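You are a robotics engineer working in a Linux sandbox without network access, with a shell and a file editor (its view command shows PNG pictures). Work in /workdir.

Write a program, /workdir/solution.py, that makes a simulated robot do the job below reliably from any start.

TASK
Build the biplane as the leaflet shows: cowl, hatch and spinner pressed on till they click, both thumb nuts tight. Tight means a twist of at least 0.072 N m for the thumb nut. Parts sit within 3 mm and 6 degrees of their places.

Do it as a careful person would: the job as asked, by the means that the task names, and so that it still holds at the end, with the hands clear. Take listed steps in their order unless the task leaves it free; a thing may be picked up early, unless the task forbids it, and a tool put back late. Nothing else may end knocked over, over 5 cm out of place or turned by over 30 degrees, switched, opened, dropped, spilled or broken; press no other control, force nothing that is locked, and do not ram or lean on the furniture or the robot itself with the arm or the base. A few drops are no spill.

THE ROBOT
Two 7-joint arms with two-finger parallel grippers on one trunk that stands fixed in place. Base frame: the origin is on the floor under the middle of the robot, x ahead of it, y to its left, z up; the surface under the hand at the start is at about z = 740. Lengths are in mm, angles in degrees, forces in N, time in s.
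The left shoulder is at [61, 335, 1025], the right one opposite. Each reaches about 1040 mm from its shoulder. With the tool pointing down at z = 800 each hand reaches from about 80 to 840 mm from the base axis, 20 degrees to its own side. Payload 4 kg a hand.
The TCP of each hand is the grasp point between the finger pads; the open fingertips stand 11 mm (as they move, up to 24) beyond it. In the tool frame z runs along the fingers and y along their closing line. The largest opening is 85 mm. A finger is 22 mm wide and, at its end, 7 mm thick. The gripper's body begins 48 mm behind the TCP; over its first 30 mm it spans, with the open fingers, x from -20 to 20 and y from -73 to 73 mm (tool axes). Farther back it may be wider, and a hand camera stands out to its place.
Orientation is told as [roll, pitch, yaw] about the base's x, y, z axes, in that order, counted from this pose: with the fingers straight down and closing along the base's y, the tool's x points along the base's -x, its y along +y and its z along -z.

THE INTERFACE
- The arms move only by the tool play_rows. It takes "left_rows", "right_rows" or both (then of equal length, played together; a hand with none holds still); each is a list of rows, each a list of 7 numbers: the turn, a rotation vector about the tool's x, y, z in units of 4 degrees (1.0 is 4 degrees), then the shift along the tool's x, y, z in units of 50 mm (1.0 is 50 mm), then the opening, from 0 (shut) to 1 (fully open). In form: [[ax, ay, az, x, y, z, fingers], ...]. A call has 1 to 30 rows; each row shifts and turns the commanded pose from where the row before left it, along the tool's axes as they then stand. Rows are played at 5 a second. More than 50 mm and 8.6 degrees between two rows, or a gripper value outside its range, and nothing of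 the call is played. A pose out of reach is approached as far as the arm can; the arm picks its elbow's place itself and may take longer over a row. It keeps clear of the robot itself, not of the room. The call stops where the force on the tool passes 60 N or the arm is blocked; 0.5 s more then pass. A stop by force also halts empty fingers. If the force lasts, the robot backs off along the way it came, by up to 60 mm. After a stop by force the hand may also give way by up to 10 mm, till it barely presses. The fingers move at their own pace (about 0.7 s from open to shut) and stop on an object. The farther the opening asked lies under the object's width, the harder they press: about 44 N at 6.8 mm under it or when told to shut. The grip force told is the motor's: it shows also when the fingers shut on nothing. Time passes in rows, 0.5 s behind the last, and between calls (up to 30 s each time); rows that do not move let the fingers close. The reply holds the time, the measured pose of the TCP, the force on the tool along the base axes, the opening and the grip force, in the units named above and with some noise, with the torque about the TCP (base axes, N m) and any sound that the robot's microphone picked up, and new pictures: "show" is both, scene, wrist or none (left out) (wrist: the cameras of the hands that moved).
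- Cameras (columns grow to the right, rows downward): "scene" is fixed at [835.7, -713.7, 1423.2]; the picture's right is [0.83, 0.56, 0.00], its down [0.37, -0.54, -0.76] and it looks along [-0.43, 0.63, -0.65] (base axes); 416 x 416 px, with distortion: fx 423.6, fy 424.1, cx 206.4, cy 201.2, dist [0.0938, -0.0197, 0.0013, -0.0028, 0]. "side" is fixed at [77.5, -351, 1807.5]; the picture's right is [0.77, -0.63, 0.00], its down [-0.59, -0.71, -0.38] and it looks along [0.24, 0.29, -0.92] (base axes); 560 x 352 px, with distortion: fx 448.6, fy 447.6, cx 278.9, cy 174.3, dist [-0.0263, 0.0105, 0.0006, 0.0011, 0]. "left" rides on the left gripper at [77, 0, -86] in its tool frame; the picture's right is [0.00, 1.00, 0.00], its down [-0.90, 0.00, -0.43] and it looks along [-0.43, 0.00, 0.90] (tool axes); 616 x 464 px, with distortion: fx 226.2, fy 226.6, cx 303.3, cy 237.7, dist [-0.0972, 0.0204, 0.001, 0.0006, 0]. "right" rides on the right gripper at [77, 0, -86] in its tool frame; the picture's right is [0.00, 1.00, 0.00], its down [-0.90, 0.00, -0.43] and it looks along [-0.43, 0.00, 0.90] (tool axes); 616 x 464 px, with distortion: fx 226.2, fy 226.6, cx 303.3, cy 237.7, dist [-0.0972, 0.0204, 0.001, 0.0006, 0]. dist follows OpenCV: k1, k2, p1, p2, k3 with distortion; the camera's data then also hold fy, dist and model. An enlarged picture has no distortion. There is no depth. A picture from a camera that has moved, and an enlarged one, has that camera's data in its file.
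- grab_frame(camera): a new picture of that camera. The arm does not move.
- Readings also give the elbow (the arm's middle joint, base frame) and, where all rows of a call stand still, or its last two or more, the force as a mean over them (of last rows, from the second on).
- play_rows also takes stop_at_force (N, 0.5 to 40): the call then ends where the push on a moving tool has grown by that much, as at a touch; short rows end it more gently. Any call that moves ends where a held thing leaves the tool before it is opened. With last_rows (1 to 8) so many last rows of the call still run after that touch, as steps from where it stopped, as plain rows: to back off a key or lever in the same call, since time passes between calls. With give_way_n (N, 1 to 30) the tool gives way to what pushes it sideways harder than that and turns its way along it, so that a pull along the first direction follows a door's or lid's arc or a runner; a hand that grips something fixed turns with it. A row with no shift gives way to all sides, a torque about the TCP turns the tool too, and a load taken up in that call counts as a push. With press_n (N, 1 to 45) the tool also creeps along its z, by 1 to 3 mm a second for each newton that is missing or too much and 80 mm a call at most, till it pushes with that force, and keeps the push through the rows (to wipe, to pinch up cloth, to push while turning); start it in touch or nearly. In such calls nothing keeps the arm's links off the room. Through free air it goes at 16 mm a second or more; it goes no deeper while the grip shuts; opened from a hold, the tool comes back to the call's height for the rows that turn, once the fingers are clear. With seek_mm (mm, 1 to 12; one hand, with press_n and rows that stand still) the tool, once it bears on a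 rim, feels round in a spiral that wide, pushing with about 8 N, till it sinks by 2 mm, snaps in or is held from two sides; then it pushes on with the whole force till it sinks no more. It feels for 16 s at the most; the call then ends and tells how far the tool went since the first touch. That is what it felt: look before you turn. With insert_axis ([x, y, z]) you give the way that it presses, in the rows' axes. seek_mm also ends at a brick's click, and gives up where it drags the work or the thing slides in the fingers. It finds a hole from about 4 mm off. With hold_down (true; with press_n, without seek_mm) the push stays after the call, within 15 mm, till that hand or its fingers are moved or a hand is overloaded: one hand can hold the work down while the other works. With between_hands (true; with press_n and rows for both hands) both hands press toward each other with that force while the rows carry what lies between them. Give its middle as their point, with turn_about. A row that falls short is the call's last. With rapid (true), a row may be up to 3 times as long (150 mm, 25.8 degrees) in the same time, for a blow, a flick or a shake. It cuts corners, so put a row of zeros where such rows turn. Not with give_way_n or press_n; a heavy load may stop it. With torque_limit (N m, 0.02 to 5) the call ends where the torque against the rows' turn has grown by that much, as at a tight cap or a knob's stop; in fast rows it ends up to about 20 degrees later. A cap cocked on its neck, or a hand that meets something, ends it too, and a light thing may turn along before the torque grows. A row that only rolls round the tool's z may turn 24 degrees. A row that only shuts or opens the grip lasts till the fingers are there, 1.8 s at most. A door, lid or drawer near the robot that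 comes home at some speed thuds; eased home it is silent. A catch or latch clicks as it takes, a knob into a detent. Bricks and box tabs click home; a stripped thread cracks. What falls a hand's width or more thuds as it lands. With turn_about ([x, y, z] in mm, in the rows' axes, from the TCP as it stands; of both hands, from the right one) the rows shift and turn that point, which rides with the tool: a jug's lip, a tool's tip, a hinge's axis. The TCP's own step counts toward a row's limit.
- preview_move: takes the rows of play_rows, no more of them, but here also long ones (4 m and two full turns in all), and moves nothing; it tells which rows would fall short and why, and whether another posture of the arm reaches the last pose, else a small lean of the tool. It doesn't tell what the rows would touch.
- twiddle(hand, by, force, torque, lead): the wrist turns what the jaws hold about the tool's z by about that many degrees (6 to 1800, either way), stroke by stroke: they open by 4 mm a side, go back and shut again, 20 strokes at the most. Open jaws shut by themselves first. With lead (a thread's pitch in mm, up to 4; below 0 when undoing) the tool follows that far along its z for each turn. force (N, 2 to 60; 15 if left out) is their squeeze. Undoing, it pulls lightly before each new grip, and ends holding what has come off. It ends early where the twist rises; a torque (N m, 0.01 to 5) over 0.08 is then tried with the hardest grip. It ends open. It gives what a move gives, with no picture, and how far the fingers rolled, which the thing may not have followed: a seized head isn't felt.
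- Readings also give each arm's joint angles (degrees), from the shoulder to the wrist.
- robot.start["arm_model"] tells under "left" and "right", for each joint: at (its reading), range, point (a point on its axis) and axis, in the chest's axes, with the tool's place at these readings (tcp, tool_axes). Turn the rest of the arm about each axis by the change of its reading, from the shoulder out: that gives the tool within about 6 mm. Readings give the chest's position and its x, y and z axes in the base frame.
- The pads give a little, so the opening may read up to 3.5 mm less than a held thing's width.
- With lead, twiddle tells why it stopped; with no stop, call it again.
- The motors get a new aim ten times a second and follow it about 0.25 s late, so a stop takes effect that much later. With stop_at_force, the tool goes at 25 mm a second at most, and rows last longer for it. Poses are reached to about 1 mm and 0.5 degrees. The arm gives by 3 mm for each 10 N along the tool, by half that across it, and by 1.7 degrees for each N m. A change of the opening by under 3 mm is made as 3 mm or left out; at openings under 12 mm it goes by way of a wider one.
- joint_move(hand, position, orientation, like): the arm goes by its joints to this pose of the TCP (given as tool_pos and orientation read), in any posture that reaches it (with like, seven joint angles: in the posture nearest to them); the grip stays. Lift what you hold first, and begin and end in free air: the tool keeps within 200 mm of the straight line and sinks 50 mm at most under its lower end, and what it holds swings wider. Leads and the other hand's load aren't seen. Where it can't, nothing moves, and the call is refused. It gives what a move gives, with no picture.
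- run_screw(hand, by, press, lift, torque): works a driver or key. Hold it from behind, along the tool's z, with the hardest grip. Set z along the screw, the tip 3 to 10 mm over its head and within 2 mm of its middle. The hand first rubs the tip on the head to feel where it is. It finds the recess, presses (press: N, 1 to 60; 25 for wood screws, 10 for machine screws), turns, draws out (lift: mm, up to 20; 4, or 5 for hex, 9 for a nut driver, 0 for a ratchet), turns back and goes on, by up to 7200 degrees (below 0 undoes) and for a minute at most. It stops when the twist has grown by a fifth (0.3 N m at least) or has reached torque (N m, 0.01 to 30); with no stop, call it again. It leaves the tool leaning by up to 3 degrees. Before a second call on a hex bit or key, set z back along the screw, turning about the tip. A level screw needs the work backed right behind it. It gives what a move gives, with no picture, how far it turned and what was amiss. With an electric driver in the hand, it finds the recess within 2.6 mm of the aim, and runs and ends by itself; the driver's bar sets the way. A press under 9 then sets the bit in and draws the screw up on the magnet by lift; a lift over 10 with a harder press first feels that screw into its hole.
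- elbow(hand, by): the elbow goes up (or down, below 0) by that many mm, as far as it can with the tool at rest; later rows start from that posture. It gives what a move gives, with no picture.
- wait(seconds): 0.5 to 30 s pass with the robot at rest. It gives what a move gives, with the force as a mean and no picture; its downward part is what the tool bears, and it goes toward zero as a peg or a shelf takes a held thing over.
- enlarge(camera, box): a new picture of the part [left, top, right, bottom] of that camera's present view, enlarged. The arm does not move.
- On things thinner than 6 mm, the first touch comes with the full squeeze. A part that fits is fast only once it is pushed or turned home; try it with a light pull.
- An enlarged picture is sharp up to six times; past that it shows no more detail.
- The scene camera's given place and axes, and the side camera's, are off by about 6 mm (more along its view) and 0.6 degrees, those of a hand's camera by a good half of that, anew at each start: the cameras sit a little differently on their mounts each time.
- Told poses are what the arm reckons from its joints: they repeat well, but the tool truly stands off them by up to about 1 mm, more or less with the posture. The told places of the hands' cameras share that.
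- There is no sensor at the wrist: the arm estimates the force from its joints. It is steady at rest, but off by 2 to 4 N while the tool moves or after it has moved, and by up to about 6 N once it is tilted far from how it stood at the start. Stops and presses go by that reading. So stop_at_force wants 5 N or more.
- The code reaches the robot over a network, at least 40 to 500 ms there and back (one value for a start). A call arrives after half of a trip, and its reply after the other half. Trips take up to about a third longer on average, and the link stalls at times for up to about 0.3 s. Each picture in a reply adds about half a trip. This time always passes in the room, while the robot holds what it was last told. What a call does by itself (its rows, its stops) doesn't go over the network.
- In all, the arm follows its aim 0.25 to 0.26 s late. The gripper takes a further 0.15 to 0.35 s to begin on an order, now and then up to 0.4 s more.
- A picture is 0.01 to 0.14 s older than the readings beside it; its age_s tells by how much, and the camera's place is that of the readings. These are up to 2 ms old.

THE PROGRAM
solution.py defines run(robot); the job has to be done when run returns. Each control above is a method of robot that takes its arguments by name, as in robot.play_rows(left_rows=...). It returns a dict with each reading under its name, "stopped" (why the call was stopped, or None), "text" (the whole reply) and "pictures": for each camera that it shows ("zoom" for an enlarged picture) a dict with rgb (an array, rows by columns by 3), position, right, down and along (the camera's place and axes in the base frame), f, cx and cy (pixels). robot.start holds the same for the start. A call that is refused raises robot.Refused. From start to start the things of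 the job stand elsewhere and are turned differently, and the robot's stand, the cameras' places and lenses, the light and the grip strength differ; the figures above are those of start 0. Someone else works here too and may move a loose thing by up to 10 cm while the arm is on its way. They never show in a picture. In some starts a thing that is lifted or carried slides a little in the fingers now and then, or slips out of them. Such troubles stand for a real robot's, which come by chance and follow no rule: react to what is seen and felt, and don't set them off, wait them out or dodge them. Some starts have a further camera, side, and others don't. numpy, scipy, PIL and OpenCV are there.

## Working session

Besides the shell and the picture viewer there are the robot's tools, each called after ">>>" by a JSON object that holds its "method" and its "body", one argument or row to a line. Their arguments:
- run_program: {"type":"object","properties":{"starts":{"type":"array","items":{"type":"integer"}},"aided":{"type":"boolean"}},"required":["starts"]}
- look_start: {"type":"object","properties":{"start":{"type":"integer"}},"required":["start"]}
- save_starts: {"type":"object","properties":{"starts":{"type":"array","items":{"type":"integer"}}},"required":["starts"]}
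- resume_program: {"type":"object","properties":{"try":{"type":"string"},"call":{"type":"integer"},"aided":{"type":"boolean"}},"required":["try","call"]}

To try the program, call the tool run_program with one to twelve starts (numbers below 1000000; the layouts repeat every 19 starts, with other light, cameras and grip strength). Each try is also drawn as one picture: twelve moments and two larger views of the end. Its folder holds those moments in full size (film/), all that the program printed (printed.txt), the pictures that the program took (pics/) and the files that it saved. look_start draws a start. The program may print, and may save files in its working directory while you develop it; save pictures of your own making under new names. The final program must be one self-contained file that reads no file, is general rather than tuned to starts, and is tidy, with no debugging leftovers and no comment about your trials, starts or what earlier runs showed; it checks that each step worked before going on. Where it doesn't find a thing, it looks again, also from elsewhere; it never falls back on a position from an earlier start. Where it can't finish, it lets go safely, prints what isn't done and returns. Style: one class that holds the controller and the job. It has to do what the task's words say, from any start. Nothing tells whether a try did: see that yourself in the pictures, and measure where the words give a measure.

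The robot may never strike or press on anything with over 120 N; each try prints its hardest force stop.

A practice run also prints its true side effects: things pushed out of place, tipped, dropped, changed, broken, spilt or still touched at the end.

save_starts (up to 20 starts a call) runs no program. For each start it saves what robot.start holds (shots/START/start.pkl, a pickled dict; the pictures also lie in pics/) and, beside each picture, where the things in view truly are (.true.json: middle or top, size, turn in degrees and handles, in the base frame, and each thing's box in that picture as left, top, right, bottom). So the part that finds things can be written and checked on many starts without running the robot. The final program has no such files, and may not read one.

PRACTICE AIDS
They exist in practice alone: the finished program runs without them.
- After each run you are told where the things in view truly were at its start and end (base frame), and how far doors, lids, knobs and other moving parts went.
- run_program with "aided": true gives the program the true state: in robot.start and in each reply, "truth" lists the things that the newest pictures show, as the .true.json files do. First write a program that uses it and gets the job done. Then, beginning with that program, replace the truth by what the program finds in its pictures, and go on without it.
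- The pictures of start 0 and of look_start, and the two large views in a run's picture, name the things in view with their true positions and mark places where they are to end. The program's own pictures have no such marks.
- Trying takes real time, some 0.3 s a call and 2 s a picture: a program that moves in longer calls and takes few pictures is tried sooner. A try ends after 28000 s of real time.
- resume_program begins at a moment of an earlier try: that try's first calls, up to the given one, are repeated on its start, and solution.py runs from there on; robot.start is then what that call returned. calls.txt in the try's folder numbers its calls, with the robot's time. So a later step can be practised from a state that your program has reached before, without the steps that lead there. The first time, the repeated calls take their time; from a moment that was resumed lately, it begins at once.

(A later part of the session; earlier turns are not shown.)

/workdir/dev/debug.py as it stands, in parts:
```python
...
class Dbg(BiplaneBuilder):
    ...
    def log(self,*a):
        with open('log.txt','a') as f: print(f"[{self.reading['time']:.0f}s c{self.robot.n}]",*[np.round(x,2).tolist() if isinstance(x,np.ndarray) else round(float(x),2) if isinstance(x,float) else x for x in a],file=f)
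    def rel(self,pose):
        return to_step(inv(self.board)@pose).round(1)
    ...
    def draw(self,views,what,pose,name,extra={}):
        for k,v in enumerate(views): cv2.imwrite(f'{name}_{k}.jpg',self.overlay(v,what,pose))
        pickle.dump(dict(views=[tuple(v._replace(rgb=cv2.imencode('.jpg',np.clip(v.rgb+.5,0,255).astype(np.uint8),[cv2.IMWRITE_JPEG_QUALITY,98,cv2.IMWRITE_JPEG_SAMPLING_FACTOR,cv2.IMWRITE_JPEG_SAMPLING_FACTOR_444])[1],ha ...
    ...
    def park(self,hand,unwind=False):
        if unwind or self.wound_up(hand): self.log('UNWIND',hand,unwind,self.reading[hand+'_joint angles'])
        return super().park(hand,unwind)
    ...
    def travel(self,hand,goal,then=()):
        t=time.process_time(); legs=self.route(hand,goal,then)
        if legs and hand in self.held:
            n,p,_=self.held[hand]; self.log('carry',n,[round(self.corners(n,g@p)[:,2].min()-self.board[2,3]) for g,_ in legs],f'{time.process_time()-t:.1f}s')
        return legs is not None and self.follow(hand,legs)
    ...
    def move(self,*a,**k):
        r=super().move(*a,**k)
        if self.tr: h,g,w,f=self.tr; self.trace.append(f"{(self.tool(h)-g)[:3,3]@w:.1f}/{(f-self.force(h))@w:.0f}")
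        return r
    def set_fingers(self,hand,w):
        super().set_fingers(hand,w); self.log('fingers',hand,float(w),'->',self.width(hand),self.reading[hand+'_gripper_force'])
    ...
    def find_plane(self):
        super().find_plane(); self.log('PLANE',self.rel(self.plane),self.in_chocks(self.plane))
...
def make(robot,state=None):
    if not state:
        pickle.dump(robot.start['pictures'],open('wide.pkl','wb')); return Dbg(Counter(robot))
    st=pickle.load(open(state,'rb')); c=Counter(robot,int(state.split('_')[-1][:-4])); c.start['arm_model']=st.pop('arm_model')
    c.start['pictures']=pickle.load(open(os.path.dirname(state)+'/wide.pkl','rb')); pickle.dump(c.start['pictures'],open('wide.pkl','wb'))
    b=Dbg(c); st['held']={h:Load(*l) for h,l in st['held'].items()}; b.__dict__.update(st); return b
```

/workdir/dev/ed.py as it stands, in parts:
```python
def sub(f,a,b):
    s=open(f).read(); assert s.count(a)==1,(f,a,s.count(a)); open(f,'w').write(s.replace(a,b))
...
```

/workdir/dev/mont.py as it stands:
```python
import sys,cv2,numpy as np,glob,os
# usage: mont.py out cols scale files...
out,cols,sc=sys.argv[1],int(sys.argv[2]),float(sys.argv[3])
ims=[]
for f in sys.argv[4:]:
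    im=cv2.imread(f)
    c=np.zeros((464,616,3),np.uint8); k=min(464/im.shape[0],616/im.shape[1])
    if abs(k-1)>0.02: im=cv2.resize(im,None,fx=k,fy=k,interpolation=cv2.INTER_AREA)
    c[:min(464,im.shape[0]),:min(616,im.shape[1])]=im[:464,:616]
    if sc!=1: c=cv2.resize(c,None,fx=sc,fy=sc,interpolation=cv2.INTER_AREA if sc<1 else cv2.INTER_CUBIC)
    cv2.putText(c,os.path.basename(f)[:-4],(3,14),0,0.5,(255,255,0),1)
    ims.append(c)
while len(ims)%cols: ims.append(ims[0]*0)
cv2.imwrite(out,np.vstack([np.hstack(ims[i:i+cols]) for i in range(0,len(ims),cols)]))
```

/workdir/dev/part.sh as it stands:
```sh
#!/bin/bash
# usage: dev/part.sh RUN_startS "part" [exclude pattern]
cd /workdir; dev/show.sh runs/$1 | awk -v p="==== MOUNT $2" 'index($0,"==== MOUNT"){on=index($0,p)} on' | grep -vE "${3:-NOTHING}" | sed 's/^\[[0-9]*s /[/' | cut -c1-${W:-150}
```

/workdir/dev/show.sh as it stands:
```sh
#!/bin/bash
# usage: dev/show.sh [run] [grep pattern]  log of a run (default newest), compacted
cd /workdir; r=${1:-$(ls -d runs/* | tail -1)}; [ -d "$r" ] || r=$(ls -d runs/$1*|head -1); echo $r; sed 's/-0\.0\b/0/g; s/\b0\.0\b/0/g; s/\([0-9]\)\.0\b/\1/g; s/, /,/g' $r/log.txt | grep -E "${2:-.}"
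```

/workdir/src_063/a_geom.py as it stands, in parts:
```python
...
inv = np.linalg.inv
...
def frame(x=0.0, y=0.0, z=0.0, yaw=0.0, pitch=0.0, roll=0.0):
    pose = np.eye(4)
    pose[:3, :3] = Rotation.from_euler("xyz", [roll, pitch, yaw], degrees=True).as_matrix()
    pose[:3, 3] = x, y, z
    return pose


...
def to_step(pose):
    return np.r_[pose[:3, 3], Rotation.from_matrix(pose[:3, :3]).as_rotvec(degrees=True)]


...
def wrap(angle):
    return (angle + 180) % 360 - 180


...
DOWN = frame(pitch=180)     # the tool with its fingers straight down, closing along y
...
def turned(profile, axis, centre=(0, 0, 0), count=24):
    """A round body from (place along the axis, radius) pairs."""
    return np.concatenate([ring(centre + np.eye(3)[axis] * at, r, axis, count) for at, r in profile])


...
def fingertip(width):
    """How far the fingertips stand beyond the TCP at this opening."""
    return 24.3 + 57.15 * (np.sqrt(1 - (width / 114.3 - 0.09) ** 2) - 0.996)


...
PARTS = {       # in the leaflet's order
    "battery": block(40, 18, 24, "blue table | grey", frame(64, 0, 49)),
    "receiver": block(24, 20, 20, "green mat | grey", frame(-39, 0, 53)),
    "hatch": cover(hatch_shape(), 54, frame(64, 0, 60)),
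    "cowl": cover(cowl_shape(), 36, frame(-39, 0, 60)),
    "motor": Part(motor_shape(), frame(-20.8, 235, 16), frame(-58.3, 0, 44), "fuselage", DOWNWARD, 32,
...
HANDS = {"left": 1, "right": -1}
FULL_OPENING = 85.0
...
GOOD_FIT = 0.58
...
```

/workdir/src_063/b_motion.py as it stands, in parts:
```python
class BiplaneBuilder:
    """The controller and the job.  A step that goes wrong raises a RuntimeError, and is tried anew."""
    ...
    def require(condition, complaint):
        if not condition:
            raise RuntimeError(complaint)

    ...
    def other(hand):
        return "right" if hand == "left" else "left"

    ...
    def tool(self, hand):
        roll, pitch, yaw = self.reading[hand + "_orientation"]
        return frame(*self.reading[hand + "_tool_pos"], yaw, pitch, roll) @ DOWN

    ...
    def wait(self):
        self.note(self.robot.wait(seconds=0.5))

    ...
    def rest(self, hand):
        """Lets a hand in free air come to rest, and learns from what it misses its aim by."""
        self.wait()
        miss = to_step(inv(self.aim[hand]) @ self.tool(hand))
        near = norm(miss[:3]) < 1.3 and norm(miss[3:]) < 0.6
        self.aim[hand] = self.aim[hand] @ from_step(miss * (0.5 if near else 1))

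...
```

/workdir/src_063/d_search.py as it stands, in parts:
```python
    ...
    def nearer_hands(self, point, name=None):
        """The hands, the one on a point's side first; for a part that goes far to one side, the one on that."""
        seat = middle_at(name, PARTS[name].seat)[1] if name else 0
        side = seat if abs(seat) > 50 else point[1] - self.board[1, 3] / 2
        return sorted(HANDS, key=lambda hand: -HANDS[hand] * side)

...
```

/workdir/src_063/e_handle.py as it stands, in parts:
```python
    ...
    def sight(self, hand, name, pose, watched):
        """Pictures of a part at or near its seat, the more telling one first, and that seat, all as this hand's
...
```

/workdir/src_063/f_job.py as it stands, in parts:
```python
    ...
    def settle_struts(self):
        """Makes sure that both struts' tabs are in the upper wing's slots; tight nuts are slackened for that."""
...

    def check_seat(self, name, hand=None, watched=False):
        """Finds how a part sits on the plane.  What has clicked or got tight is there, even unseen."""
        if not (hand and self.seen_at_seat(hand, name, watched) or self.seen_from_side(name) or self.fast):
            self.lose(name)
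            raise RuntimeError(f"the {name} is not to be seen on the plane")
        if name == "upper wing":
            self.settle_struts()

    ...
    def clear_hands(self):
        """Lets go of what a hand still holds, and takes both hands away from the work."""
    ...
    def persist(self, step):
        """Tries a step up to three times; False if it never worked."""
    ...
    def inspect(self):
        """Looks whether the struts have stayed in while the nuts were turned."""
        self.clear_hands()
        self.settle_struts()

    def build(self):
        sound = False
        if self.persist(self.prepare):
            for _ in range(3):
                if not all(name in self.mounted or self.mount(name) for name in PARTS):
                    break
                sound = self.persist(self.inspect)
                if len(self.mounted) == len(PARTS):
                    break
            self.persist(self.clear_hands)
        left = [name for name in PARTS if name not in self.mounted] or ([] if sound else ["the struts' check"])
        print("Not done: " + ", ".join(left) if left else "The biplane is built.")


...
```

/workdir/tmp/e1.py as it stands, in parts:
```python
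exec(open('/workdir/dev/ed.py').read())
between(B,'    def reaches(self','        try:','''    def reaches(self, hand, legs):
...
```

```bash
cd /workdir && python3 dev/mont.py tmp/m.png 4 0.6 tmp/roll_057_start236_0.jpg tmp/roll_057_start236_1.jpg tmp/roll_060_start243_0.jpg tmp/roll_060_start243_1.jpg tmp/roll_060_start252_0.jpg tmp/roll_060_start252_1.jpg tmp/roll_057_start235_0.jpg tmp/roll_057_start235_1.jpg; W=170 dev/part.sh 060_start243 propeller; W=170 dev/part.sh 060_start243 spinner
```

```text
[c303] ==== MOUNT propeller
[c307] PLAN propeller left grip [-4,0,-7,0,0,0] gap 16 from [-14.8,335,30,0,0,0] lean 0 to [-85.8,-1.5,44,0,0,0] 0.4s
[c310] fit86 propeller 0.90 doubt 0.17 d [0.4,-1.3,0,0,0,-0.2]
[c313] fingers left 0 -> 79.5 21.7
[c313] way out [-18,0,0]
[c316] carry propeller [57,87,37] 0.1s
[c319] watch True [-185,-151,149] [-0.2,-21.6,65.2]
[c322] fit87 motor 0.97 doubt 0.40 d [-0.3,-0.1,0.1,0,0,0]
[c322] fit88 motor 0.00 doubt inf d [0,0,0,0,0,0]
[c322] fit89 motor 0.00 doubt inf d [0,0,0,0,0,0]
[c322] fit90 propeller 0.73 doubt 0.25 d [-0.3,0,-0.1,0.3,0,-0.3]
[c322] fit91 propeller 0.68 doubt 0.27 d [1.7,-0.1,-2.5,0.9,-1.6,0.1]
[c322] fit92 propeller 0.69 doubt 0.25 d [0,-0.1,0,0,-0.1,0]
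[c322] fit93 propeller 0.67 doubt 0.29 d [1.9,-0.2,-2.8,0.7,10.5,0]
[c322] fit94 propeller 0.68 doubt 0.25 d [0,-0.1,0,0,0.4,0]
[c322] fit95 propeller 0.70 doubt 0.26 d [-0.5,0,0.1,1,-13.3,0]
[c322] fit96 propeller 0.70 doubt 0.22 d [0.3,0,-0.4,0,-0.5,0]
[c322] fit97 propeller 0.45 doubt 0.38 d [3.3,0.1,-4.4,0.1,19.6,-0.2]
[c322] fit98 propeller 0.52 doubt 0.31 d [0,0,-0.2,0.6,1.1,0]
[c322] fit99 propeller 0.50 doubt 0.20 d [-0.4,-0.1,0.7,-1.3,-2.5,0]
[c322] fit100 propeller 0.50 doubt 0.19 d [0,0,0,0,-0.1,0]
[c323] feed clearance 9
[c329] push free left [3.2,-0.1,-0.5] dF [-4,0,2] w 79.5
[c330] RELEASE propeller rel seat [0.9,-0.2,0.4,-0.1,-1,-0.1]
[c331] fingers left 89.5 -> 85.1 0.3
[c335] fit101 motor 0.95 doubt 0.29 d [0.4,0,0.2,0,-0.1,0]
[c335] fit102 motor 0.84 doubt 0.82 d [-1.3,0.4,0.2,0,-0.1,0]
[c335] fit103 motor 0.79 doubt 0.74 d [-1.7,0.5,-0.1,0,0,0]
[c335] fit104 propeller 0.91 doubt 0.17 d [-0.3,-0.2,-0.3,-3.8,-0.4,-0.3]
[c335] ==== DONE propeller True rel seat [0.1,-0.4,-0.1,-3.8,-1.4,-0.3]
[c335] CHECKPOINT before spinner call 335 real 373 cpu 30
[c335] ==== MOUNT spinner
[c340] PLAN spinner right grip [-12,0,-6,0,0,0] gap 16 from [-52.2,-340,30,0,-3.5,0] lean 3 to [-93.8,-1.7,44,0,0,0] 0.5s
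[c343] fit105 spinner 1.00 doubt 0.24 d [0.6,-0.2,0,0,0,0.8]
[c346] fingers right 0 -> 15.9 21.2
[c346] way out [-18,0,0]
[c349] carry spinner [59,74,36] 0.5s
[c353] watch True [-50,148,148] [-0.1,-22.1,-115.3]
[c356] fit106 motor 0.73 doubt 0.55 d [-1.8,1.4,-0.1,0,0,0]
[c356] fit107 motor 0.90 doubt 0.86 d [-0.8,0.2,-0.3,0,-0.1,-0.1]
[c356] fit108 motor 0.96 doubt 0.79 d [1.1,-0.8,0,0,-0.1,-0.1]
[c356] fit109 spinner 0.82 doubt 0.14 d [0,0.2,-0.9,0,1,0]
[c357] feed clearance 0.88
[c364] push stopped left [4.7,-0.1,-0.5] dF [-1,-1,0] w 15.9
   c383 play_rows {'heard': 'snap'}
[c383] press True -0.8/1 -0.7/3 -0.5/4 -0.5/4 -0.3/5 -0.2/6 0/7 0.2/8 0.3/8 0.4/10 0.7/11 0.8/10 1.3/11 1.7/11 2.5/12 3.2/13 3.3/12 3.9/14 4.4/14
[c384] RELEASE spinner rel seat [3.8,0.1,0.7,-0.2,-0.9,-0.1]
[c385] fingers right 21.9 -> 21.5 0.2
[c385] !! PATH right -1.15 0 hand of 6
[c389] fit110 motor 0.92 doubt 0.32 d [1.9,-1,0.2,0,-0.1,0.1]
[c389] fit111 motor 0.99 doubt 0.91 d [2.3,-2.5,0.6,0,0,-0.1]
[c389] fit112 motor 0.95 doubt 0.82 d [0.5,-1.3,0.5,0,0,-0.1]
[c389] fit113 spinner 0.92 doubt 0.14 d [-0.2,-0.1,0.2,0.1,0.4,0.1]
[c389] ==== DONE spinner True rel seat [-0.1,-0.3,0.3,0.1,-0.6,0.1]
[c389] CHECKPOINT before tailplane call 389 real 441 cpu 32
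```

View /workdir/tmp/m.png

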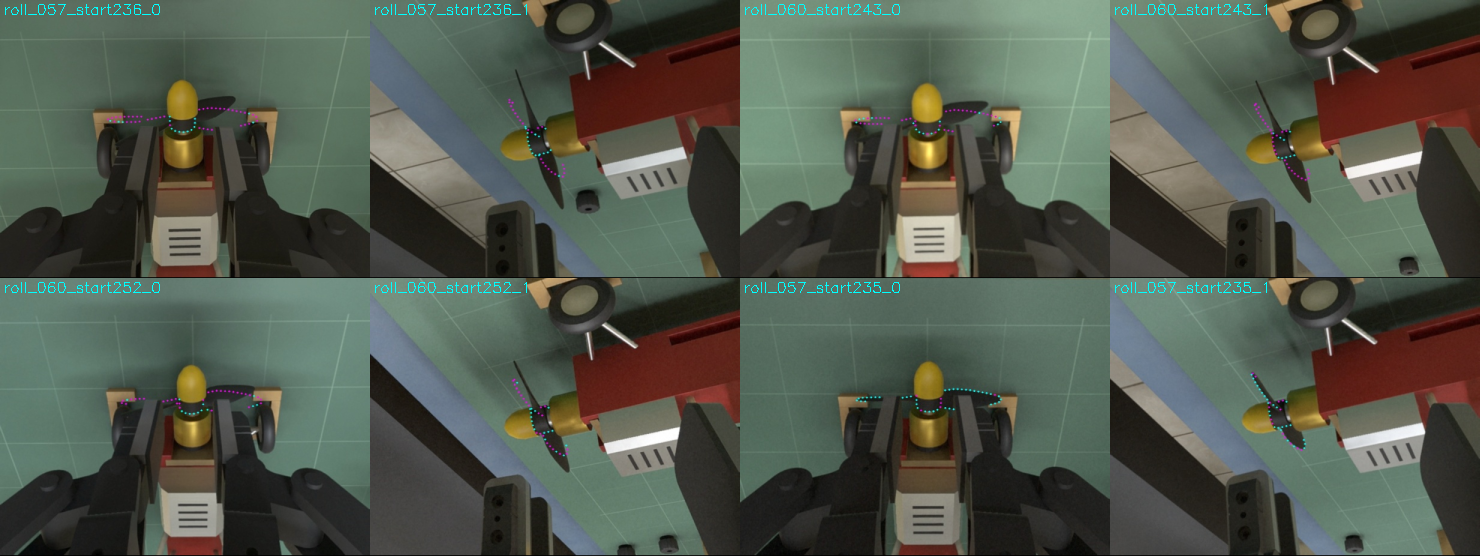

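```bash
cd /workdir && cat src/b_motion.py
```

```text
class BiplaneBuilder:
    """The controller and the job.  A step that goes wrong raises a RuntimeError, and is tried anew."""

    def __init__(self, robot):
        self.robot = robot
        self.reading = robot.start
        self.aim = {hand: self.tool(hand) for hand in HANDS}
        self.opening = {hand: FULL_OPENING for hand in HANDS}
        self.wide = {hand: robot.start["pictures"][hand] for hand in HANDS}
        self.told_mount = {hand: inv(self.tool(hand)) @ self.camera_pose(self.wide[hand]) for hand in HANDS}
        self.mount_error = {hand: np.eye(4) for hand in HANDS}
        self.board = None       # the board's pose
        self.plane = None       # the same for the fuselage, which has some play on the board
        self.easel = None       # and for the leaflet's easel
        self.poses = {}         # where the parts that are not in a hand were last seen
        self.lost = {}          # where to look first for a part that has been lost sight of
        self.held = {}          # hand: Load
        self.mounted = []
        self.clicked = False    # whether a click has been heard since it was last listened for
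        self.fast = False       # whether the part in work has clicked on or got tight
        self.tried = []         # the kinds of the plans and pushes that have been tried on the part in work

    @staticmethod
    def require(condition, complaint):
        if not condition:
            raise RuntimeError(complaint)

    @staticmethod
    def other(hand):
        return "right" if hand == "left" else "left"

    # ------------------------------------------------------------------------------- moving

    def tool(self, hand):
        roll, pitch, yaw = self.reading[hand + "_orientation"]
        return frame(*self.reading[hand + "_tool_pos"], yaw, pitch, roll) @ DOWN

    def width(self, hand):
        return self.reading[hand + "_grip_width"]

    def force(self, hand):
        return np.array(self.reading[hand + "_ft_force"])

    def note(self, reply):
        self.reading = reply
        self.clicked |= "snap" in (reply.get("heard") or "")

    def wait(self):
        self.note(self.robot.wait(seconds=0.5))

    def rows(self, hand, start, goal, step=40.0, turn=8.0, spin=None):
        poses = path(start, goal, step, turn, spin)
        return [[*(change[3:] / 4).tolist(), *(change[:3] / 50).tolist(), self.opening[hand] / FULL_OPENING]
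                for change in map(to_step, inv(poses[:-1]) @ poses[1:])]

    def play(self, hand, rows, goal, **options):
        """Plays rows that end at goal; False if the hand was stopped or fell short."""
        for first in range(0, len(rows), 30):
            self.note(self.robot.play_rows(**{hand + "_rows": rows[first:first + 30]}, **options))
            if self.reading["stopped"]:
                break
        miss, stopped = to_step(inv(goal) @ self.tool(hand)), self.reading["stopped"]
        arrived = not stopped and norm(miss[:3]) < 25 and norm(miss[3:]) < 5
        if not arrived:
            self.wait()
        self.aim[hand] = goal if arrived else self.tool(hand)
        if hand in self.held and self.width(hand) < self.held[hand].width / 2:
            name, held, _ = self.held.pop(hand)
            self.lost[name] = self.landing(middle_at(name, self.tool(hand) @ held), DOWNWARD)
            raise RuntimeError(f"the {name} slipped out of the fingers")
        self.require(options or not stopped or "held thing" in stopped, f"the {hand} arm was {stopped}")
        return arrived

    def move(self, hand, goal, step=40.0, **options):
        start = self.aim[hand]
        if self.play(hand, self.rows(hand, start, goal, step), goal, **options):
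            return True
        way = goal[:3, 3] - start[:3, 3]
        if "stop_at_force" in options and norm(way) > 1:
            share = (self.tool(hand)[:3, 3] - start[:3, 3]) @ way / (way @ way)
            self.aim[hand] = shifted(start, way * share)
        return False

    def rest(self, hand):
        """Lets a hand in free air come to rest, and learns from what it misses its aim by."""
        self.wait()
        miss = to_step(inv(self.aim[hand]) @ self.tool(hand))
        near = norm(miss[:3]) < 1.3 and norm(miss[3:]) < 0.6
        self.aim[hand] = self.aim[hand] @ from_step(miss * (0.5 if near else 1))

    def set_fingers(self, hand, width):
        self.opening[hand] = float(np.clip(width, 0, FULL_OPENING))
        self.play(hand, self.rows(hand, self.aim[hand], self.aim[hand]) * 3, self.aim[hand])

    def reaches(self, hand, legs):
        """Whether the arm can follow these (pose, spin) legs from where it is."""
        starts = [self.aim[hand]] + [goal for goal, _ in legs]
        for turn in (15, 25, 45):
            rows = [row for start, (goal, spin) in zip(starts, legs)
                    for row in self.rows(hand, start, goal, 8 * turn, turn, spin)]
            if len(rows) <= 30:
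                break
        try:
            return "fall short" not in self.robot.preview_move(**{hand + "_rows": rows})["text"]
        except self.robot.Refused:
            return False

    def bearing(self, hand, pose):
        """The direction of a pose from the foot of this hand's arm."""
        foot = self.robot.start["arm_model"][hand]["point"][0]
        return np.degrees(np.arctan2(pose[1, 3] - foot[1], pose[0, 3] - foot[0]))

    def roll(self, hand):
        """The last joint's angle as it would be if the arm did not swing its elbow to spare that joint."""
        told, tool = self.reading[hand + "_joint angles"][6], self.aim[hand]
        return told + wrap(180 + HANDS[hand] * (self.bearing(hand, tool) - heading(tool @ DOWN)) - told)

    def spins(self, hand, start, goal, roll):
        """The turns about the vertical that lead to goal, each with the last joint's expected angle."""
        short = wrap(heading(goal @ DOWN) - heading(start @ DOWN))
        swing = wrap(self.bearing(hand, goal) - self.bearing(hand, start))
        options = [(spin, roll + HANDS[hand] * (swing - spin)) for spin in (short, short - 360, short + 360)]
        options.sort(key=lambda option: max(abs(option[1]), 150) + abs(option[0]) / 12)
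        return [option for option in options if abs(option[1]) < 205]

    def passing_height(self, hand, tool, least=HIGH):
        """The TCP's height at which the hand and its load pass over what lies under this pose, and by the
        least height over the board."""
        clouds = [hand_points(width)[::7] for width in (0, 45, 85)]
        if hand in self.held:
            name, pose, width = self.held[hand]
            clouds = hand_points(round(width))[::3], apply(pose, PARTS[name].shape.points)
        points, height = apply(tool, np.concatenate(clouds)), HIGH
        lift = self.board[2, 3] - points[:, 2].min()
        while height > least and (free := clearance(points + (0, 0, lift + height), self.scene(), 70) - 20) > 3:
            height = max(height - free, least)
        return tool[2, 3] + lift + height

    def routes(self, hand, start, goal, roll):
        """The ways up, across and down to goal: their legs, and the last joint's expected angle.  A load is
        carried low, so that it does not fall far if it slips; an empty hand goes low only for more reach."""
        for least, (spin, end) in product((LOW,) if hand in self.held else (HIGH, LOW),
                                          self.spins(hand, start, goal, roll)):
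            heights = np.array([self.passing_height(hand, tool, least) for tool in path(start, goal, 25, 8, spin)])
            heights[[0, -1]] = np.maximum(heights[[0, -1]], (start[2, 3], goal[2, 3]))
            slopes = np.outer(np.arange(-300, 301, 5), np.linspace(-0.5, 0.5, len(heights)))
            ramps = slopes + (heights - slopes).max(axis=1, keepdims=True)
            first, last = min(ramps[:, [0, -1]], key=lambda ends: ends.sum() + 2 * ends.max())
            yield [(raised(start, first - start[2, 3]), None), (raised(goal, last - goal[2, 3]), spin),
                   (goal, None)], end

    def route(self, hand, goal, then=(), later=None):
        """Legs to goal, from where the poses in then and, by another route, later can be reached too."""
        for legs, roll in self.routes(hand, self.aim[hand], goal, self.roll(hand)):
            near = legs + [(pose, None) for pose in then]
            if self.reaches(hand, near) and (later is None or any(
                    self.reaches(hand, near + more) for more, _ in self.routes(hand, near[-1][0], later, roll))):
                return legs
        return None

    def follow(self, hand, legs):
        rows, start = [], self.aim[hand]
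        for goal, spin in legs:
            if spin or not np.allclose(start, goal):
                rows += self.rows(hand, start, goal, spin=spin)
            start = goal
        return self.play(hand, rows, start) if rows else True

    def travel(self, hand, goal, then=()):
        legs = self.route(hand, goal, then)
        return legs is not None and self.follow(hand, legs)

    def wound_up(self, hand):
        """Whether an arm has got into a posture in which its joints are soon at their ends."""
        first, second, third, _, fifth = self.reading[hand + "_joint angles"][:5]
        return abs(first) > 85 or second < 0 or max(abs(third), abs(fifth)) > 125

    def park(self, hand, unwind=False):
        """Takes a hand out of the other's way, with its camera facing the board's middle, and its arm back to
        the usual posture if need be."""
        side, height = HANDS[hand], self.board[2, 3] + 280
        place = frame(440, self.board[1, 3] / 2 + side * 440, height)
        there = norm((self.aim[hand] - place)[:3, 3]) < 20 or any(
            self.travel(hand, place @ frame(yaw=yaw) @ DOWN) for yaw in (-side * 90, heading(self.aim[hand] @ DOWN)))
        if unwind or not there or self.wound_up(hand):
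            self.move(hand, raised(self.aim[hand], max(0, height - self.aim[hand][2, 3])))
            for shift, yaw in product(((0, 0, 0), (90, 0, 90)), (-side * 90, 0, 180)):
                with suppress(self.robot.Refused):
                    self.note(self.robot.joint_move(hand=hand, position=(place[:3, 3] + shift).tolist(),
                                                    orientation=[0, 0, yaw], like=USUAL_POSTURE))
                    self.aim[hand] = self.tool(hand)
                    return
            self.require(there, f"the {hand} arm finds no way aside")
```

```bash
cd /workdir && sed -n 1,135p src/c_vision.py; grep -n "def fingertip" -A32 src/a_geom.py; grep -n "def carrier(" -A14 src/e_handle.py; grep -n "def way_in" -A5 src/*.py;  grep -n "def viewpoint" -A16 src/*.py; grep -n "def scene" -A12 src/*.py
```

```text
    # ------------------------------------------------------------------------------- seeing

    @staticmethod
    def camera_pose(picture):
        left, _, right = np.linalg.svd(np.c_[picture["right"], picture["down"], picture["along"]])
        pose = frame(*picture["position"])
        pose[:3, :3] = left @ right
        return pose

    def view(self, hand, picture):
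        lens = (picture["f"], picture.get("fy", picture["f"]), picture["cx"], picture["cy"],
                np.array(picture.get("dist", np.zeros(5)), float))
        rgb = cv2.GaussianBlur(picture["rgb"].astype(np.float32), (0, 0), 0.7)
        camera = self.camera_pose(picture)
        hands = [(hand_shape(round(self.width(each))), self.tool(each)) for each in HANDS]
        hands += [(PARTS[name].shape, self.tool(each) @ pose) for each, (name, pose, _) in self.held.items()]
        return View(hand, rgb, camera, lens, camera @ inv(self.told_mount[hand]), self.width(hand), hands)

    def planned_view(self, hand, tool):
        """What a picture from this pose of the tool would be like, but for what it shows."""
        return self.view(hand, self.wide[hand])._replace(camera=tool @ self.told_mount[hand], tool=tool)

    def eye(self, view):
        return view.camera @ self.mount_error[view.hand]

    def project(self, view, points):
        fx, fy, cx, cy, (k1, k2, p1, p2, k3) = view.lens
        local = apply(inv(self.eye(view)), points)
        x, y = (local[..., i] / np.maximum(local[..., 2], 1) for i in (0, 1))
        r2 = np.minimum(x * x + y * y, 4)
        gain = 1 + r2 * (k1 + r2 * (k2 + r2 * k3))
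        return np.stack([fx * (x * gain + 2 * p1 * x * y + p2 * (r2 + 2 * x * x)) + cx,
                         fy * (y * gain + 2 * p2 * x * y + p1 * (r2 + 2 * y * y)) + cy], axis=-1)

    def look(self, hand, points=None, margin=10.0):
        """A picture from a hand's camera, enlarged to hold these points with a margin round them."""
        if points is not None:
            planned = self.planned_view(hand, self.tool(hand))
            around = np.asarray(points)[:, None] + box(*(-margin, margin) * 3)
            size = np.array(planned.rgb.shape[1::-1])
            pixels = np.clip(self.project(planned, around.reshape(-1, 3)), 0, size)
            per_mm = planned.lens[0] / norm(points - planned.camera[:3, 3], axis=1).min()
            share = max((np.ptp(pixels, axis=0) / size).max(), 1 / 6, per_mm / 3.5)     # the models are no finer
            if share < 0.8:
                corner = (pixels.min(axis=0) + pixels.max(axis=0) - size * share) / 2
                corner = np.clip(corner, 0, size * (1 - share))
                limits = [int(v) for v in np.r_[corner, corner + size * share]]
                return self.view(hand, self.robot.enlarge(camera=hand, box=limits)["pictures"]["zoom"])
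        return self.view(hand, self.robot.grab_frame(camera=hand)["pictures"][hand])

    def viewpoint(self, hand, target, distance, yaw, tilt=0.0, inward=8.0):
        """The tool's pose from which its camera sees target, inward degrees off the fingers' direction."""
        pose = frame(yaw=yaw, pitch=-tilt) @ DOWN
        sight = apply(frame(pitch=-inward), (0, 0, distance))
        pose[:3, 3] = target - apply(pose, self.told_mount[hand][:3, 3] + sight)
        return pose

    def scene(self, without=None):
        """The (shape, pose) of everything that is known to stand on the table, but for one part."""
        things = [(FUSELAGE, self.plane), (STANDS, self.board), (EASEL, self.easel)]
        return things + [(PARTS[name].shape, pose) for name, pose in self.poses.items() if name != without]

    def in_the_way(self, view, what):
        """What may hide a part or the fuselage in a picture."""
        things = self.scene() + view.hands + [(GROUND, self.board)]
        return [thing for thing in things if thing[0] is not shape_of(what)]

    def edge_points(self, view, body, pose, others, spacing):
        """Points on the edges of a shape that the picture should show, and the edges' directions."""
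        edges = [body.edges]
        for cloud in body.rounds:
            pixels = self.project(view, apply(pose, cloud)).astype(np.float32)
            edges.append(line(cloud[cv2.convexHull(pixels, returnPoints=False)[:, 0]], True))
        edges = np.concatenate(edges)
        ends = self.project(view, apply(pose, edges))
        lengths = np.minimum(norm(ends[:, 1] - ends[:, 0], axis=1), 900)
        reach = np.cumsum(lengths)
        along = np.arange(spacing / 2, reach[-1], spacing)
        which = np.searchsorted(reach, along)
        directions = edges[which, 1] - edges[which, 0]
        points = edges[which, 1] - directions * ((reach[which] - along) / lengths[which])[:, None]
        world, eye = apply(pose, points), self.eye(view)
        pixels = self.project(view, world)
        keep = ((pixels > 4) & (pixels < np.array(view.rgb.shape[1::-1]) - 5)).all(axis=1)
        keep &= (world - eye[:3, 3]) @ eye[:3, 2] > 20
        keep[keep] = ~hidden(world[keep], eye[:3, 3], [(body, pose)] + others)
        return points[keep], (directions / norm(directions, axis=1)[:, None])[keep]

    def edge_profiles(self, view, points, directions, pose, pivot, reach):
        """Across each edge point: the picture's contrast at every half pixel up to reach, and how many
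        pixels the point moves that way for each of the six steps of the pose about the pivot."""
        world = apply(pose, points)
        pixels = self.project(view, world)
        slopes = np.stack([self.project(view, world + 0.01 * axis) - pixels for axis in np.eye(3)], axis=2) / 0.01
        along = np.einsum("nij,nj->ni", slopes, directions @ pose[:3, :3].T)
        along /= norm(along, axis=1)[:, None] + 1e-9
        across = along[:, ::-1] * (1, -1)
        per_mm = np.einsum("ni,nij->nj", across, slopes)
        per_radian = np.cross(world - pivot[:3, 3], per_mm)
        jacobian = np.c_[per_mm @ pivot[:3, :3], np.radians(per_radian @ pivot[:3, :3])]
        offsets = np.arange(-2 * reach - 2, 2 * reach + 3) / 2
        colours = 0
        for aside in (-1.5, 0, 1.5):
            grid = ((pixels + aside * along)[:, None] + across[:, None] * offsets[:, None]).astype(np.float32)
            colours += cv2.remap(view.rgb, grid, None, cv2.INTER_CUBIC, borderMode=cv2.BORDER_REPLICATE) / 3
        colours = 255 * (np.maximum(colours, 0) / 255) ** 0.7
        return norm(colours[:, 4:] - colours[:, :-4], axis=2), jacobian

    @staticmethod
    def best_step(contrast, jacobian, spread):
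        """The step, likely within spread, that lays most edge points on contrast."""
        random = np.random.default_rng(0)
        contrast = np.sqrt(np.minimum(contrast, 50))
        middle, width = contrast.shape[1] // 2, norm(jacobian * spread, axis=1).mean()
        steps = np.r_[np.zeros((1, 6)), random.normal(size=(1500, 6)) * spread]
        for share in (0.3, 0.2, 0.13, 0.08, 0.05, 0.03):
            smooth = gaussian_filter1d(contrast, np.clip(share * width, 1, 6), axis=1)
            columns = np.clip(np.rint(2 * steps @ jacobian.T).astype(int) + middle, 0, 2 * middle)
            merit = smooth[np.arange(len(smooth)), columns].mean(axis=1)
            merit -= 0.03 * ((steps / spread) ** 2).sum(axis=1)
            best = steps[np.argsort(-merit)[:24]]
            steps = np.r_[best, np.repeat(best, 25, axis=0) + random.normal(size=(600, 6)) * spread * share]
        return best[0]

    @staticmethod
    def nearest_edges(contrast):
        """For each profile the place of the contrast peak near its middle, in pixels, and its height."""
        reach = contrast.shape[1] // 2
        peaks = (contrast[:, 1:-1] >= contrast[:, 2:]) & (contrast[:, 1:-1] > contrast[:, :-2])
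        merit = np.sqrt(contrast[:, 1:-1]) * peaks * np.exp(-(np.arange(1 - reach, reach) / reach) ** 2)
        column = merit.argmax(axis=1) + 1
        a, b, c = (contrast[np.arange(len(column)), column + i] for i in (-1, 0, 1))
        offset = column - reach + np.clip((a - c) / 2 / np.minimum(a - 2 * b + c, -1e-6), -0.5, 0.5)
        return offset / 2, b * peaks.any(axis=1)

163:def fingertip(width):
164-    """How far the fingertips stand beyond the TCP at this opening."""
165-    return 24.3 + 57.15 * (np.sqrt(1 - (width / 114.3 - 0.09) ** 2) - 0.996)
166-
167-
168-def hand_boxes(width):
169-    """The gripper at this opening, with its camera and wrist, in the tool's frame."""
170-    half, tip = width / 2, fingertip(width)
171-    finger = [(-11, 11, half, half + 7.5, tip - 37.5, tip),
172-              (-11.5, 11.5, half + 4, half + 13.5, tip - 40, tip - 5),
173-              (-15, 15, max(half - 4, 0), half + 31, -50, tip - 38),
174-              (-20, 20, 0, max(half + 32, 62), -95, -48)]
175-    other = [(x0, x1, -y1, -y0, z0, z1) for x0, x1, y0, y1, z0, z1 in finger]
176-    return finger + other + [(-56, 40, -40, 40, -170, -80), (64, 101, -24, 24, -120, -79),
177-                             (-48, 84, -48, 48, -260, -120)]
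178-
179-
180-@lru_cache
181-def hand_shape(width, count=8):
182-    """The gripper's shape; with a count of None also that of its camera and wrist."""
183-    return shape(bodies=[box(*limits) for limits in hand_boxes(width)[:count]])
184-
185-
186-@lru_cache
187-def hand_points(width):
188-    """Points on the hand's surface, closest together on the fingers."""
189-    clouds = []
190-    for limits in hand_boxes(width):
191-        spacing = 3 if limits[5] > -10 else 8
192-        axes = [np.linspace(a, b, int((b - a) / spacing) + 2) for a, b in np.reshape(limits, (3, 2))]
193-        grid = np.stack(np.meshgrid(*axes), axis=-1).reshape(-1, 3)
194-        clouds.append(grid[((grid == limits[::2]) | (grid == limits[1::2])).any(axis=1)])
195-    return np.concatenate(clouds)
372:    def carrier(self, name):
373-        """The pose of the thing that takes a part, and the part's seat in that thing's frame."""
374-        part = PARTS[name]
375-        if part.onto in PARTS:
376-            return self.poses[part.onto], inv(PARTS[part.onto].seat) @ part.seat
377-        return self.plane, part.seat
378-
379-    def move_plane(self, pose):
380-        """Takes note of where the fuselage was seen.  In its chocks it stands level, unless a wheel has ridden
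381-        up; and if it has gone lengthwise by more than its play, the board has slid with it."""
382-        if self.in_chocks(pose):
383-            along, _, _, roll, _, _ = to_step(inv(self.board) @ pose)
384-            if abs(roll) < 0.6:
385-                pose = frame(*pose[:2, 3], self.board[2, 3], heading(pose))
386-            slide = self.board[:3, 0] * (along - np.clip(along, -1.5, 1.5))
src/e_handle.py:339:    def way_in(self, name):
src/e_handle.py-340-        return self.plane[:3, :3] @ PARTS[name].way
src/e_handle.py-341-
src/e_handle.py-342-    def deepest(self, name, goal):
src/e_handle.py-343-        """Where the push that brings a part to goal aims."""
src/e_handle.py-344-        return shifted(goal, self.way_in(name) * PARTS[name].beyond)
src/c_vision.py:51:    def viewpoint(self, hand, target, distance, yaw, tilt=0.0, inward=8.0):
src/c_vision.py-52-        """The tool's pose from which its camera sees target, inward degrees off the fingers' direction."""
src/c_vision.py-53-        pose = frame(yaw=yaw, pitch=-tilt) @ DOWN
src/c_vision.py-54-        sight = apply(frame(pitch=-inward), (0, 0, distance))
src/c_vision.py-55-        pose[:3, 3] = target - apply(pose, self.told_mount[hand][:3, 3] + sight)
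src/c_vision.py-56-        return pose
src/c_vision.py-57-
src/c_vision.py-58-    def scene(self, without=None):
src/c_vision.py-59-        """The (shape, pose) of everything that is known to stand on the table, but for one part."""
src/c_vision.py-60-        things = [(FUSELAGE, self.plane), (STANDS, self.board), (EASEL, self.easel)]
src/c_vision.py-61-        return things + [(PARTS[name].shape, pose) for name, pose in self.poses.items() if name != without]
src/c_vision.py-62-
src/c_vision.py-63-    def in_the_way(self, view, what):
src/c_vision.py-64-        """What may hide a part or the fuselage in a picture."""
src/c_vision.py-65-        things = self.scene() + view.hands + [(GROUND, self.board)]
src/c_vision.py-66-        return [thing for thing in things if thing[0] is not shape_of(what)]
src/c_vision.py-67-
src/c_vision.py:58:    def scene(self, without=None):
src/c_vision.py-59-        """The (shape, pose) of everything that is known to stand on the table, but for one part."""
src/c_vision.py-60-        things = [(FUSELAGE, self.plane), (STANDS, self.board), (EASEL, self.easel)]
src/c_vision.py-61-        return things + [(PARTS[name].shape, pose) for name, pose in self.poses.items() if name != without]
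src/c_vision.py-62-
src/c_vision.py-63-    def in_the_way(self, view, what):
src/c_vision.py-64-        """What may hide a part or the fuselage in a picture."""
src/c_vision.py-65-        things = self.scene() + view.hands + [(GROUND, self.board)]
src/c_vision.py-66-        return [thing for thing in things if thing[0] is not shape_of(what)]
src/c_vision.py-67-
src/c_vision.py-68-    def edge_points(self, view, body, pose, others, spacing):
src/c_vision.py-69-        """Points on the edges of a shape that the picture should show, and the edges' directions."""
src/c_vision.py-70-        edges = [body.edges]
```

```bash
cd /workdir && python3 - <<'E'
exec(open('/workdir/dev/ed.py').read())
sub(F,'''    def check_seat(self, name, hand=None, watched=False):''','''    def roll_of_propeller(self):
        """Looks from over the nose how far the propeller has turned on its shaft.  Gives that, the hand that
        looked, and the propeller's seat as that hand's arm reckons places."""
        seat = self.plane @ PARTS["propeller"].seat
        for hand in self.nearer_hands(seat[:3, 3]):
            self.park(self.other(hand))
            self.opening[hand] = FULL_OPENING
            if self.travel(hand, seat @ frame(-25, 0, 80) @ DOWN, [seat @ frame(0, y, 25) @ DOWN for y in (40, -40)]):
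                break
        else:
            raise RuntimeError("no hand can get at the propeller")
        self.rest(hand)
        views, seat = self.sight(hand, "propeller", seat, False)
        fit = max((self.fit(views, "propeller", seat @ frame(roll=roll), (1, 0.7, 0.4, 7, 1.5, 1.5))
                   for roll in range(-75, 91, 15)), key=lambda each: each.score)
        self.require(fit.score >= GOOD_FIT, "the propeller is not to be made out")
        self.poses["propeller"] = fit.pose
        return wrap(2 * to_step(inv(seat) @ fit.pose)[3]) / 2, hand, seat

    def level_propeller(self):
        """The propeller turns freely on its shaft.  The shut fingers stroke its upper blade aside and down, and
        where that leaves it tells how much deeper they have to go."""
        side, height = 0, 5.8
        for goes_left in range(5, -1, -1):
            roll, hand, seat = self.roll_of_propeller()
            if abs(roll) < 2.5:
                return
            self.require(goes_left, "the propeller does not stay level")
            height -= 0.4 * np.clip(side * roll, -5, 5)
            side = np.sign(roll)
            self.set_fingers(hand, 0)
            for y, z, step in ((-24, 56, 20), (-24, 24, 8), (37, 24, 4), (37, height, 1), (37, 56, 5)):
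                goal = seat @ frame(-4, side * y, z + fingertip(0)) @ DOWN
                self.require(self.move(hand, goal, step, stop_at_force=8), "the fingers met something at the nose")

    def check_seat(self, name, hand=None, watched=False):''')
sub(F,'''        """Looks whether the struts have stayed in while the nuts were turned."""
        self.clear_hands()
        self.settle_struts()
''','''        """Sees to what may have moved since it was put on: the struts and the propeller."""
        self.clear_hands()
        self.settle_struts()
        self.level_propeller()
''')
sub(F,'''["the struts' check"]''','''["the last check"]''')
E
cat >> dev/debug.py <<'E'
_roll=BiplaneBuilder.roll_of_propeller
def _logged_roll(self):
    q=self.quiet; self.quiet=True; seen=[]; fit=self.fit
    def spy(views,what,*a):
        r=fit(views,what,*a); seen.append((what,r,views)); return r
    self.fit=spy
    try: r=_roll(self)
    finally:
        del self.fit; self.quiet=q
        ps=sorted([s for s in seen if s[0]=='propeller'],key=lambda s:-s[1].score)
        if ps:
            Dbg.nfit+=1; self.log(f'prop{Dbg.nfit}','motor',[round(s[1].score,2) for s in seen if s[0]=='motor'],[(round(float(s[1].score),2),round(float(self.rel(s[1].pose)[3]),1)) for s in ps[:5]])
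            self.draw(ps[0][2],'propeller',ps[0][1].pose,f'f{Dbg.nfit:03d}_roll')
    self.log('ROLL',float(r[0]),r[1],'seat',self.rel(r[2])); return r
Dbg.roll_of_propeller=_logged_roll
E
cat > dev/r4.py <<'E'
def run(robot):
    b=make(robot,'/workdir/runs/060_start243/state_389.pkl'); b.aim={h:b.tool(h) for h in HANDS}; b.tried=[]
    b.clear_hands(); b.persist(b.level_propeller)
    b.robot.wait(seconds=30); b.roll_of_propeller()
    for y1,z in ((-37,-8),(37,-8)):      # spin it well, then level again
        r,h,seat=b.roll_of_propeller(); b.set_fingers(h,0); s=np.sign(y1)
        for y,zz in ((s*30,56),(s*30,-18),(s*19,-24),(s*30,-18),(s*48,-18),(s*48,56)): b.move(h,seat@frame(-4,y,zz+fingertip(0))@DOWN,3,stop_at_force=8)
        b.log('SPUN'); b.persist(b.level_propeller)
    b.clear_hands(); b.find_plane()
E
grep -n "def wrap" -A3 src/a_geom.py; grep -n "def nearer_hands" -A12 src/*.py; awk 'length>120' src/*.py; ./mk.sh dev/r4.py
```

```text
61:def wrap(angle):
62-    return (angle + 180) % 360 - 180
63-
64-
src/d_search.py:16:    def nearer_hands(self, point, name=None):
src/d_search.py-17-        """The hands, the one on a point's side first; for a part that goes far to one side, the one on that."""
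src/d_search.py-18-        seat = middle_at(name, PARTS[name].seat)[1] if name else 0
src/d_search.py-19-        side = seat if abs(seat) > 50 else point[1] - self.board[1, 3] / 2
src/d_search.py-20-        return sorted(HANDS, key=lambda hand: -HANDS[hand] * side)
src/d_search.py-21-
src/d_search.py-22-    def rays(self, view, pixels):
src/d_search.py-23-        """The directions of pixels in their camera's frame, one unit deep."""
src/d_search.py-24-        fx, fy, cx, cy, distortion = view.lens
src/d_search.py-25-        matrix = np.array([[fx, 0, cx], [0, fy, cy], [0, 0, 1]])
src/d_search.py-26-        flat = cv2.undistortPoints(np.array(pixels, float).reshape(-1, 1, 2), matrix, distortion)[:, 0]
src/d_search.py-27-        return np.c_[flat, np.ones(len(flat))]
src/d_search.py-28-
```

>>> {"method": "resume_program", "body": {
  "try": "060_start243",
  "call": 389
}}

```text
start 243: the program ran to its end; ended at 883 s after 144 calls; force stops 0; side effects: none; picture: runs/064_start243/film.png
truly, at the start (base frame, mm): lower wing middle [643.0, 331.0, 768.0], turned -90.0 degrees; lower wing middle [563.0, -261.0, 768.0], turned -90.0 degrees; wing strut middle [576.0, 170.0, 799.0], turned -90.0 degrees; wing strut middle [576.0, -100.0, 799.0], turned -90.0 degrees; upper wing middle [643.0, -205.0, 768.0], turned -90.0 degrees; tailplane middle [564.0, 340.0, 766.0], turned -90.0 degrees; tail fin middle [646.0, 214.0, 781.0], turned -90.0 degrees; micro receiver middle [339.0, 103.0, 762.0], turned -92.0 degrees; two-cell battery middle [355.0, -141.0, 764.0], turned 8.0 degrees; nose motor middle [437.0, 270.0, 768.0], turned -90.0 degrees; small propeller middle [459.0, 370.0, 782.0], turned -90.0 degrees; thumb nut middle [397.0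, -292.0, 758.0], turned 141.0 degrees; thumb nut middle [488.0, -299.0, 758.0], turned 6.0 degrees; top cowl middle [384.0, 194.0, 761.0], turned 177.0 degrees; canopy hatch middle [509.0, -113.0, 766.0], turned 110.0 degrees; spinner cone middle [419.0, -305.0, 781.0], turned -90.0 degrees
truly, at the end (base frame, mm): lower wing middle [643.0, 331.0, 768.0], turned -90.0 degrees; lower wing middle [563.0, -261.0, 768.0], turned -90.0 degrees; wing strut middle [576.0, 170.0, 799.0], turned -90.0 degrees; wing strut middle [576.0, -100.0, 799.0], turned -90.0 degrees; upper wing middle [643.0, -205.0, 768.0], turned -90.0 degrees; tailplane middle [564.0, 340.0, 766.0], turned -90.0 degrees; tail fin middle [646.0, 213.0, 781.0], turned -90.0 degrees; micro receiver middle [441.0, 34.0, 815.0], turned -90.0 degrees; two-cell battery middle [543.0, 35.0, 813.0], turned -90.0 degrees; nose motor middle [400.0, 33.0, 796.0], turned -90.0 degrees; small propeller middle [388.0, 33.0, 795.0], turned -89.0 degrees; thumb nut middle [397.0, -292.0, 758.0], turned 141.0 degrees; thumb nut middle [488.0, -299.0, 758.0], turned 6.0 degrees; top cowl middle [440.0, 34.0, 821.0], turned 91.0 degrees; canopy hatch middle [543.0, 34.0, 826.0], turned 91.0 degrees; spinner cone middle [375.0, 33.0, 795.0], turned -90.0 degrees
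```

```bash
cd /workdir && grep -v "fingers\| fit" runs/064_start243/log.txt | cut -c1-190; cat runs/064_start243/printed.txt; python3 dev/mont.py tmp/m.png 5 0.5 $(ls runs/064_start243/f*_roll_0.jpg | head -15)
```

```text
[602s c403] prop1 motor [np.float64(0.98)] [(0.92, -28.5), (0.88, -27.8), (0.88, -26.8), (0.87, -27.3), (0.62, 81.9)]
[602s c403] ROLL -28.46 left seat [-85.7, -2.9, 44.5, -0.1, -1.1, 0.2]
[622s c413] prop2 motor [np.float64(0.96)] [(0.93, 2.3), (0.92, 0.2), (0.91, -2.6), (0.91, -1.2), (0.73, -5.1)]
[622s c413] ROLL 2.43 left seat [-86.2, -3.1, 44.6, -0.1, -1.2, 0.3]
[656s c418] prop3 motor [np.float64(0.96)] [(0.94, 2.3), (0.93, -1.3), (0.93, -2.5), (0.92, 0.3), (0.91, -4.3)]
[656s c418] ROLL 2.51 left seat [-86.3, -2.9, 44.7, -0.2, -1.3, 0.4]
[659s c422] prop4 motor [np.float64(0.97)] [(0.95, 0.4), (0.95, 2.3), (0.91, -2.7), (0.91, -1.0), (0.7, -5.2)]
[659s c422] ROLL 0.64 left seat [-86.4, -2.9, 44.8, -0.2, -1.3, 0.5]
[681s c429] SPUN
[684s c433] prop5 motor [np.float64(0.79)] [(0.92, 63.3), (0.9, 63.5), (0.88, 63.6), (0.51, -81.3), (0.45, 19.7)]
[684s c433] ROLL 63.43 left seat [-88.6, -1.0, 44.6, -0.1, -1.3, 0.1]
[704s c443] prop6 motor [np.float64(0.92)] [(0.94, 29.8), (0.92, 29.4), (0.91, 28.4), (0.9, 27.0), (0.53, -83.5)]
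[704s c443] ROLL 29.92 left seat [-88.7, -3.8, 44.6, -0.1, -1.4, 0.1]
[725s c453] prop7 motor [np.float64(0.96)] [(0.95, -3.3), (0.94, 2.1), (0.93, -1.6), (0.92, 0.2), (0.89, -4.5)]
[725s c453] ROLL -3.19 left seat [-88.7, -3.8, 44.7, -0.1, -1.4, 0.2]
[745s c463] prop8 motor [np.float64(0.96)] [(0.94, -1.3), (0.93, -4.3), (0.93, 0.5), (0.91, -3.1), (0.91, 2.9)]
[745s c463] ROLL -1.21 left seat [-88.7, -3.9, 44.6, -0.1, -1.4, 0.2]
[748s c467] prop9 motor [np.float64(0.97)] [(0.94, -2.8), (0.94, -1.5), (0.92, 0.4), (0.91, 2.5), (0.91, -4.4)]
[748s c467] ROLL -2.69 left seat [-88.7, -4.0, 44.6, -0.1, -1.4, 0.3]
[771s c475] SPUN
[774s c479] prop10 motor [np.float64(0.9)] [(0.88, -60.4), (0.65, -60.8), (0.61, -82.5), (0.61, 82.5), (0.58, 82.6)]
[774s c479] ROLL -60.31 left seat [-88.6, -3.6, 44.5, -0.1, -1.4, 0.3]
[794s c489] prop11 motor [np.float64(0.95)] [(0.94, -5.2), (0.94, -4.0), (0.92, -6.9), (0.91, -2.2), (0.89, 0.8)]
[794s c489] ROLL -5.13 left seat [-88.3, -3.1, 44.6, -0.1, -1.4, 0.4]
[815s c499] prop12 motor [np.float64(0.96)] [(0.95, 3.2), (0.95, 5.1), (0.94, -0.6), (0.92, 1.4), (0.91, -2.0)]
[815s c499] ROLL 3.32 left seat [-88.3, -3.3, 44.6, -0.1, -1.4, 0.3]
[836s c509] prop13 motor [np.float64(0.96)] [(0.95, 3.0), (0.92, -2.1), (0.92, 4.8), (0.91, 1.3), (0.9, -0.3)]
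[836s c509] ROLL 3.06 left seat [-88.5, -3.1, 44.5, -0.1, -1.4, 0.3]
[856s c519] prop14 motor [np.float64(0.97)] [(0.97, -2.0), (0.93, -3.4), (0.93, -0.0), (0.91, -5.0), (0.9, 1.9)]
[856s c519] ROLL -1.98 left seat [-88.5, -3.1, 44.6, -0.0, -1.4, 0.3]
[882s c533] PLANE [-0.8, -2.6, 0.0, 0.0, 0.0, 0.4] True
```

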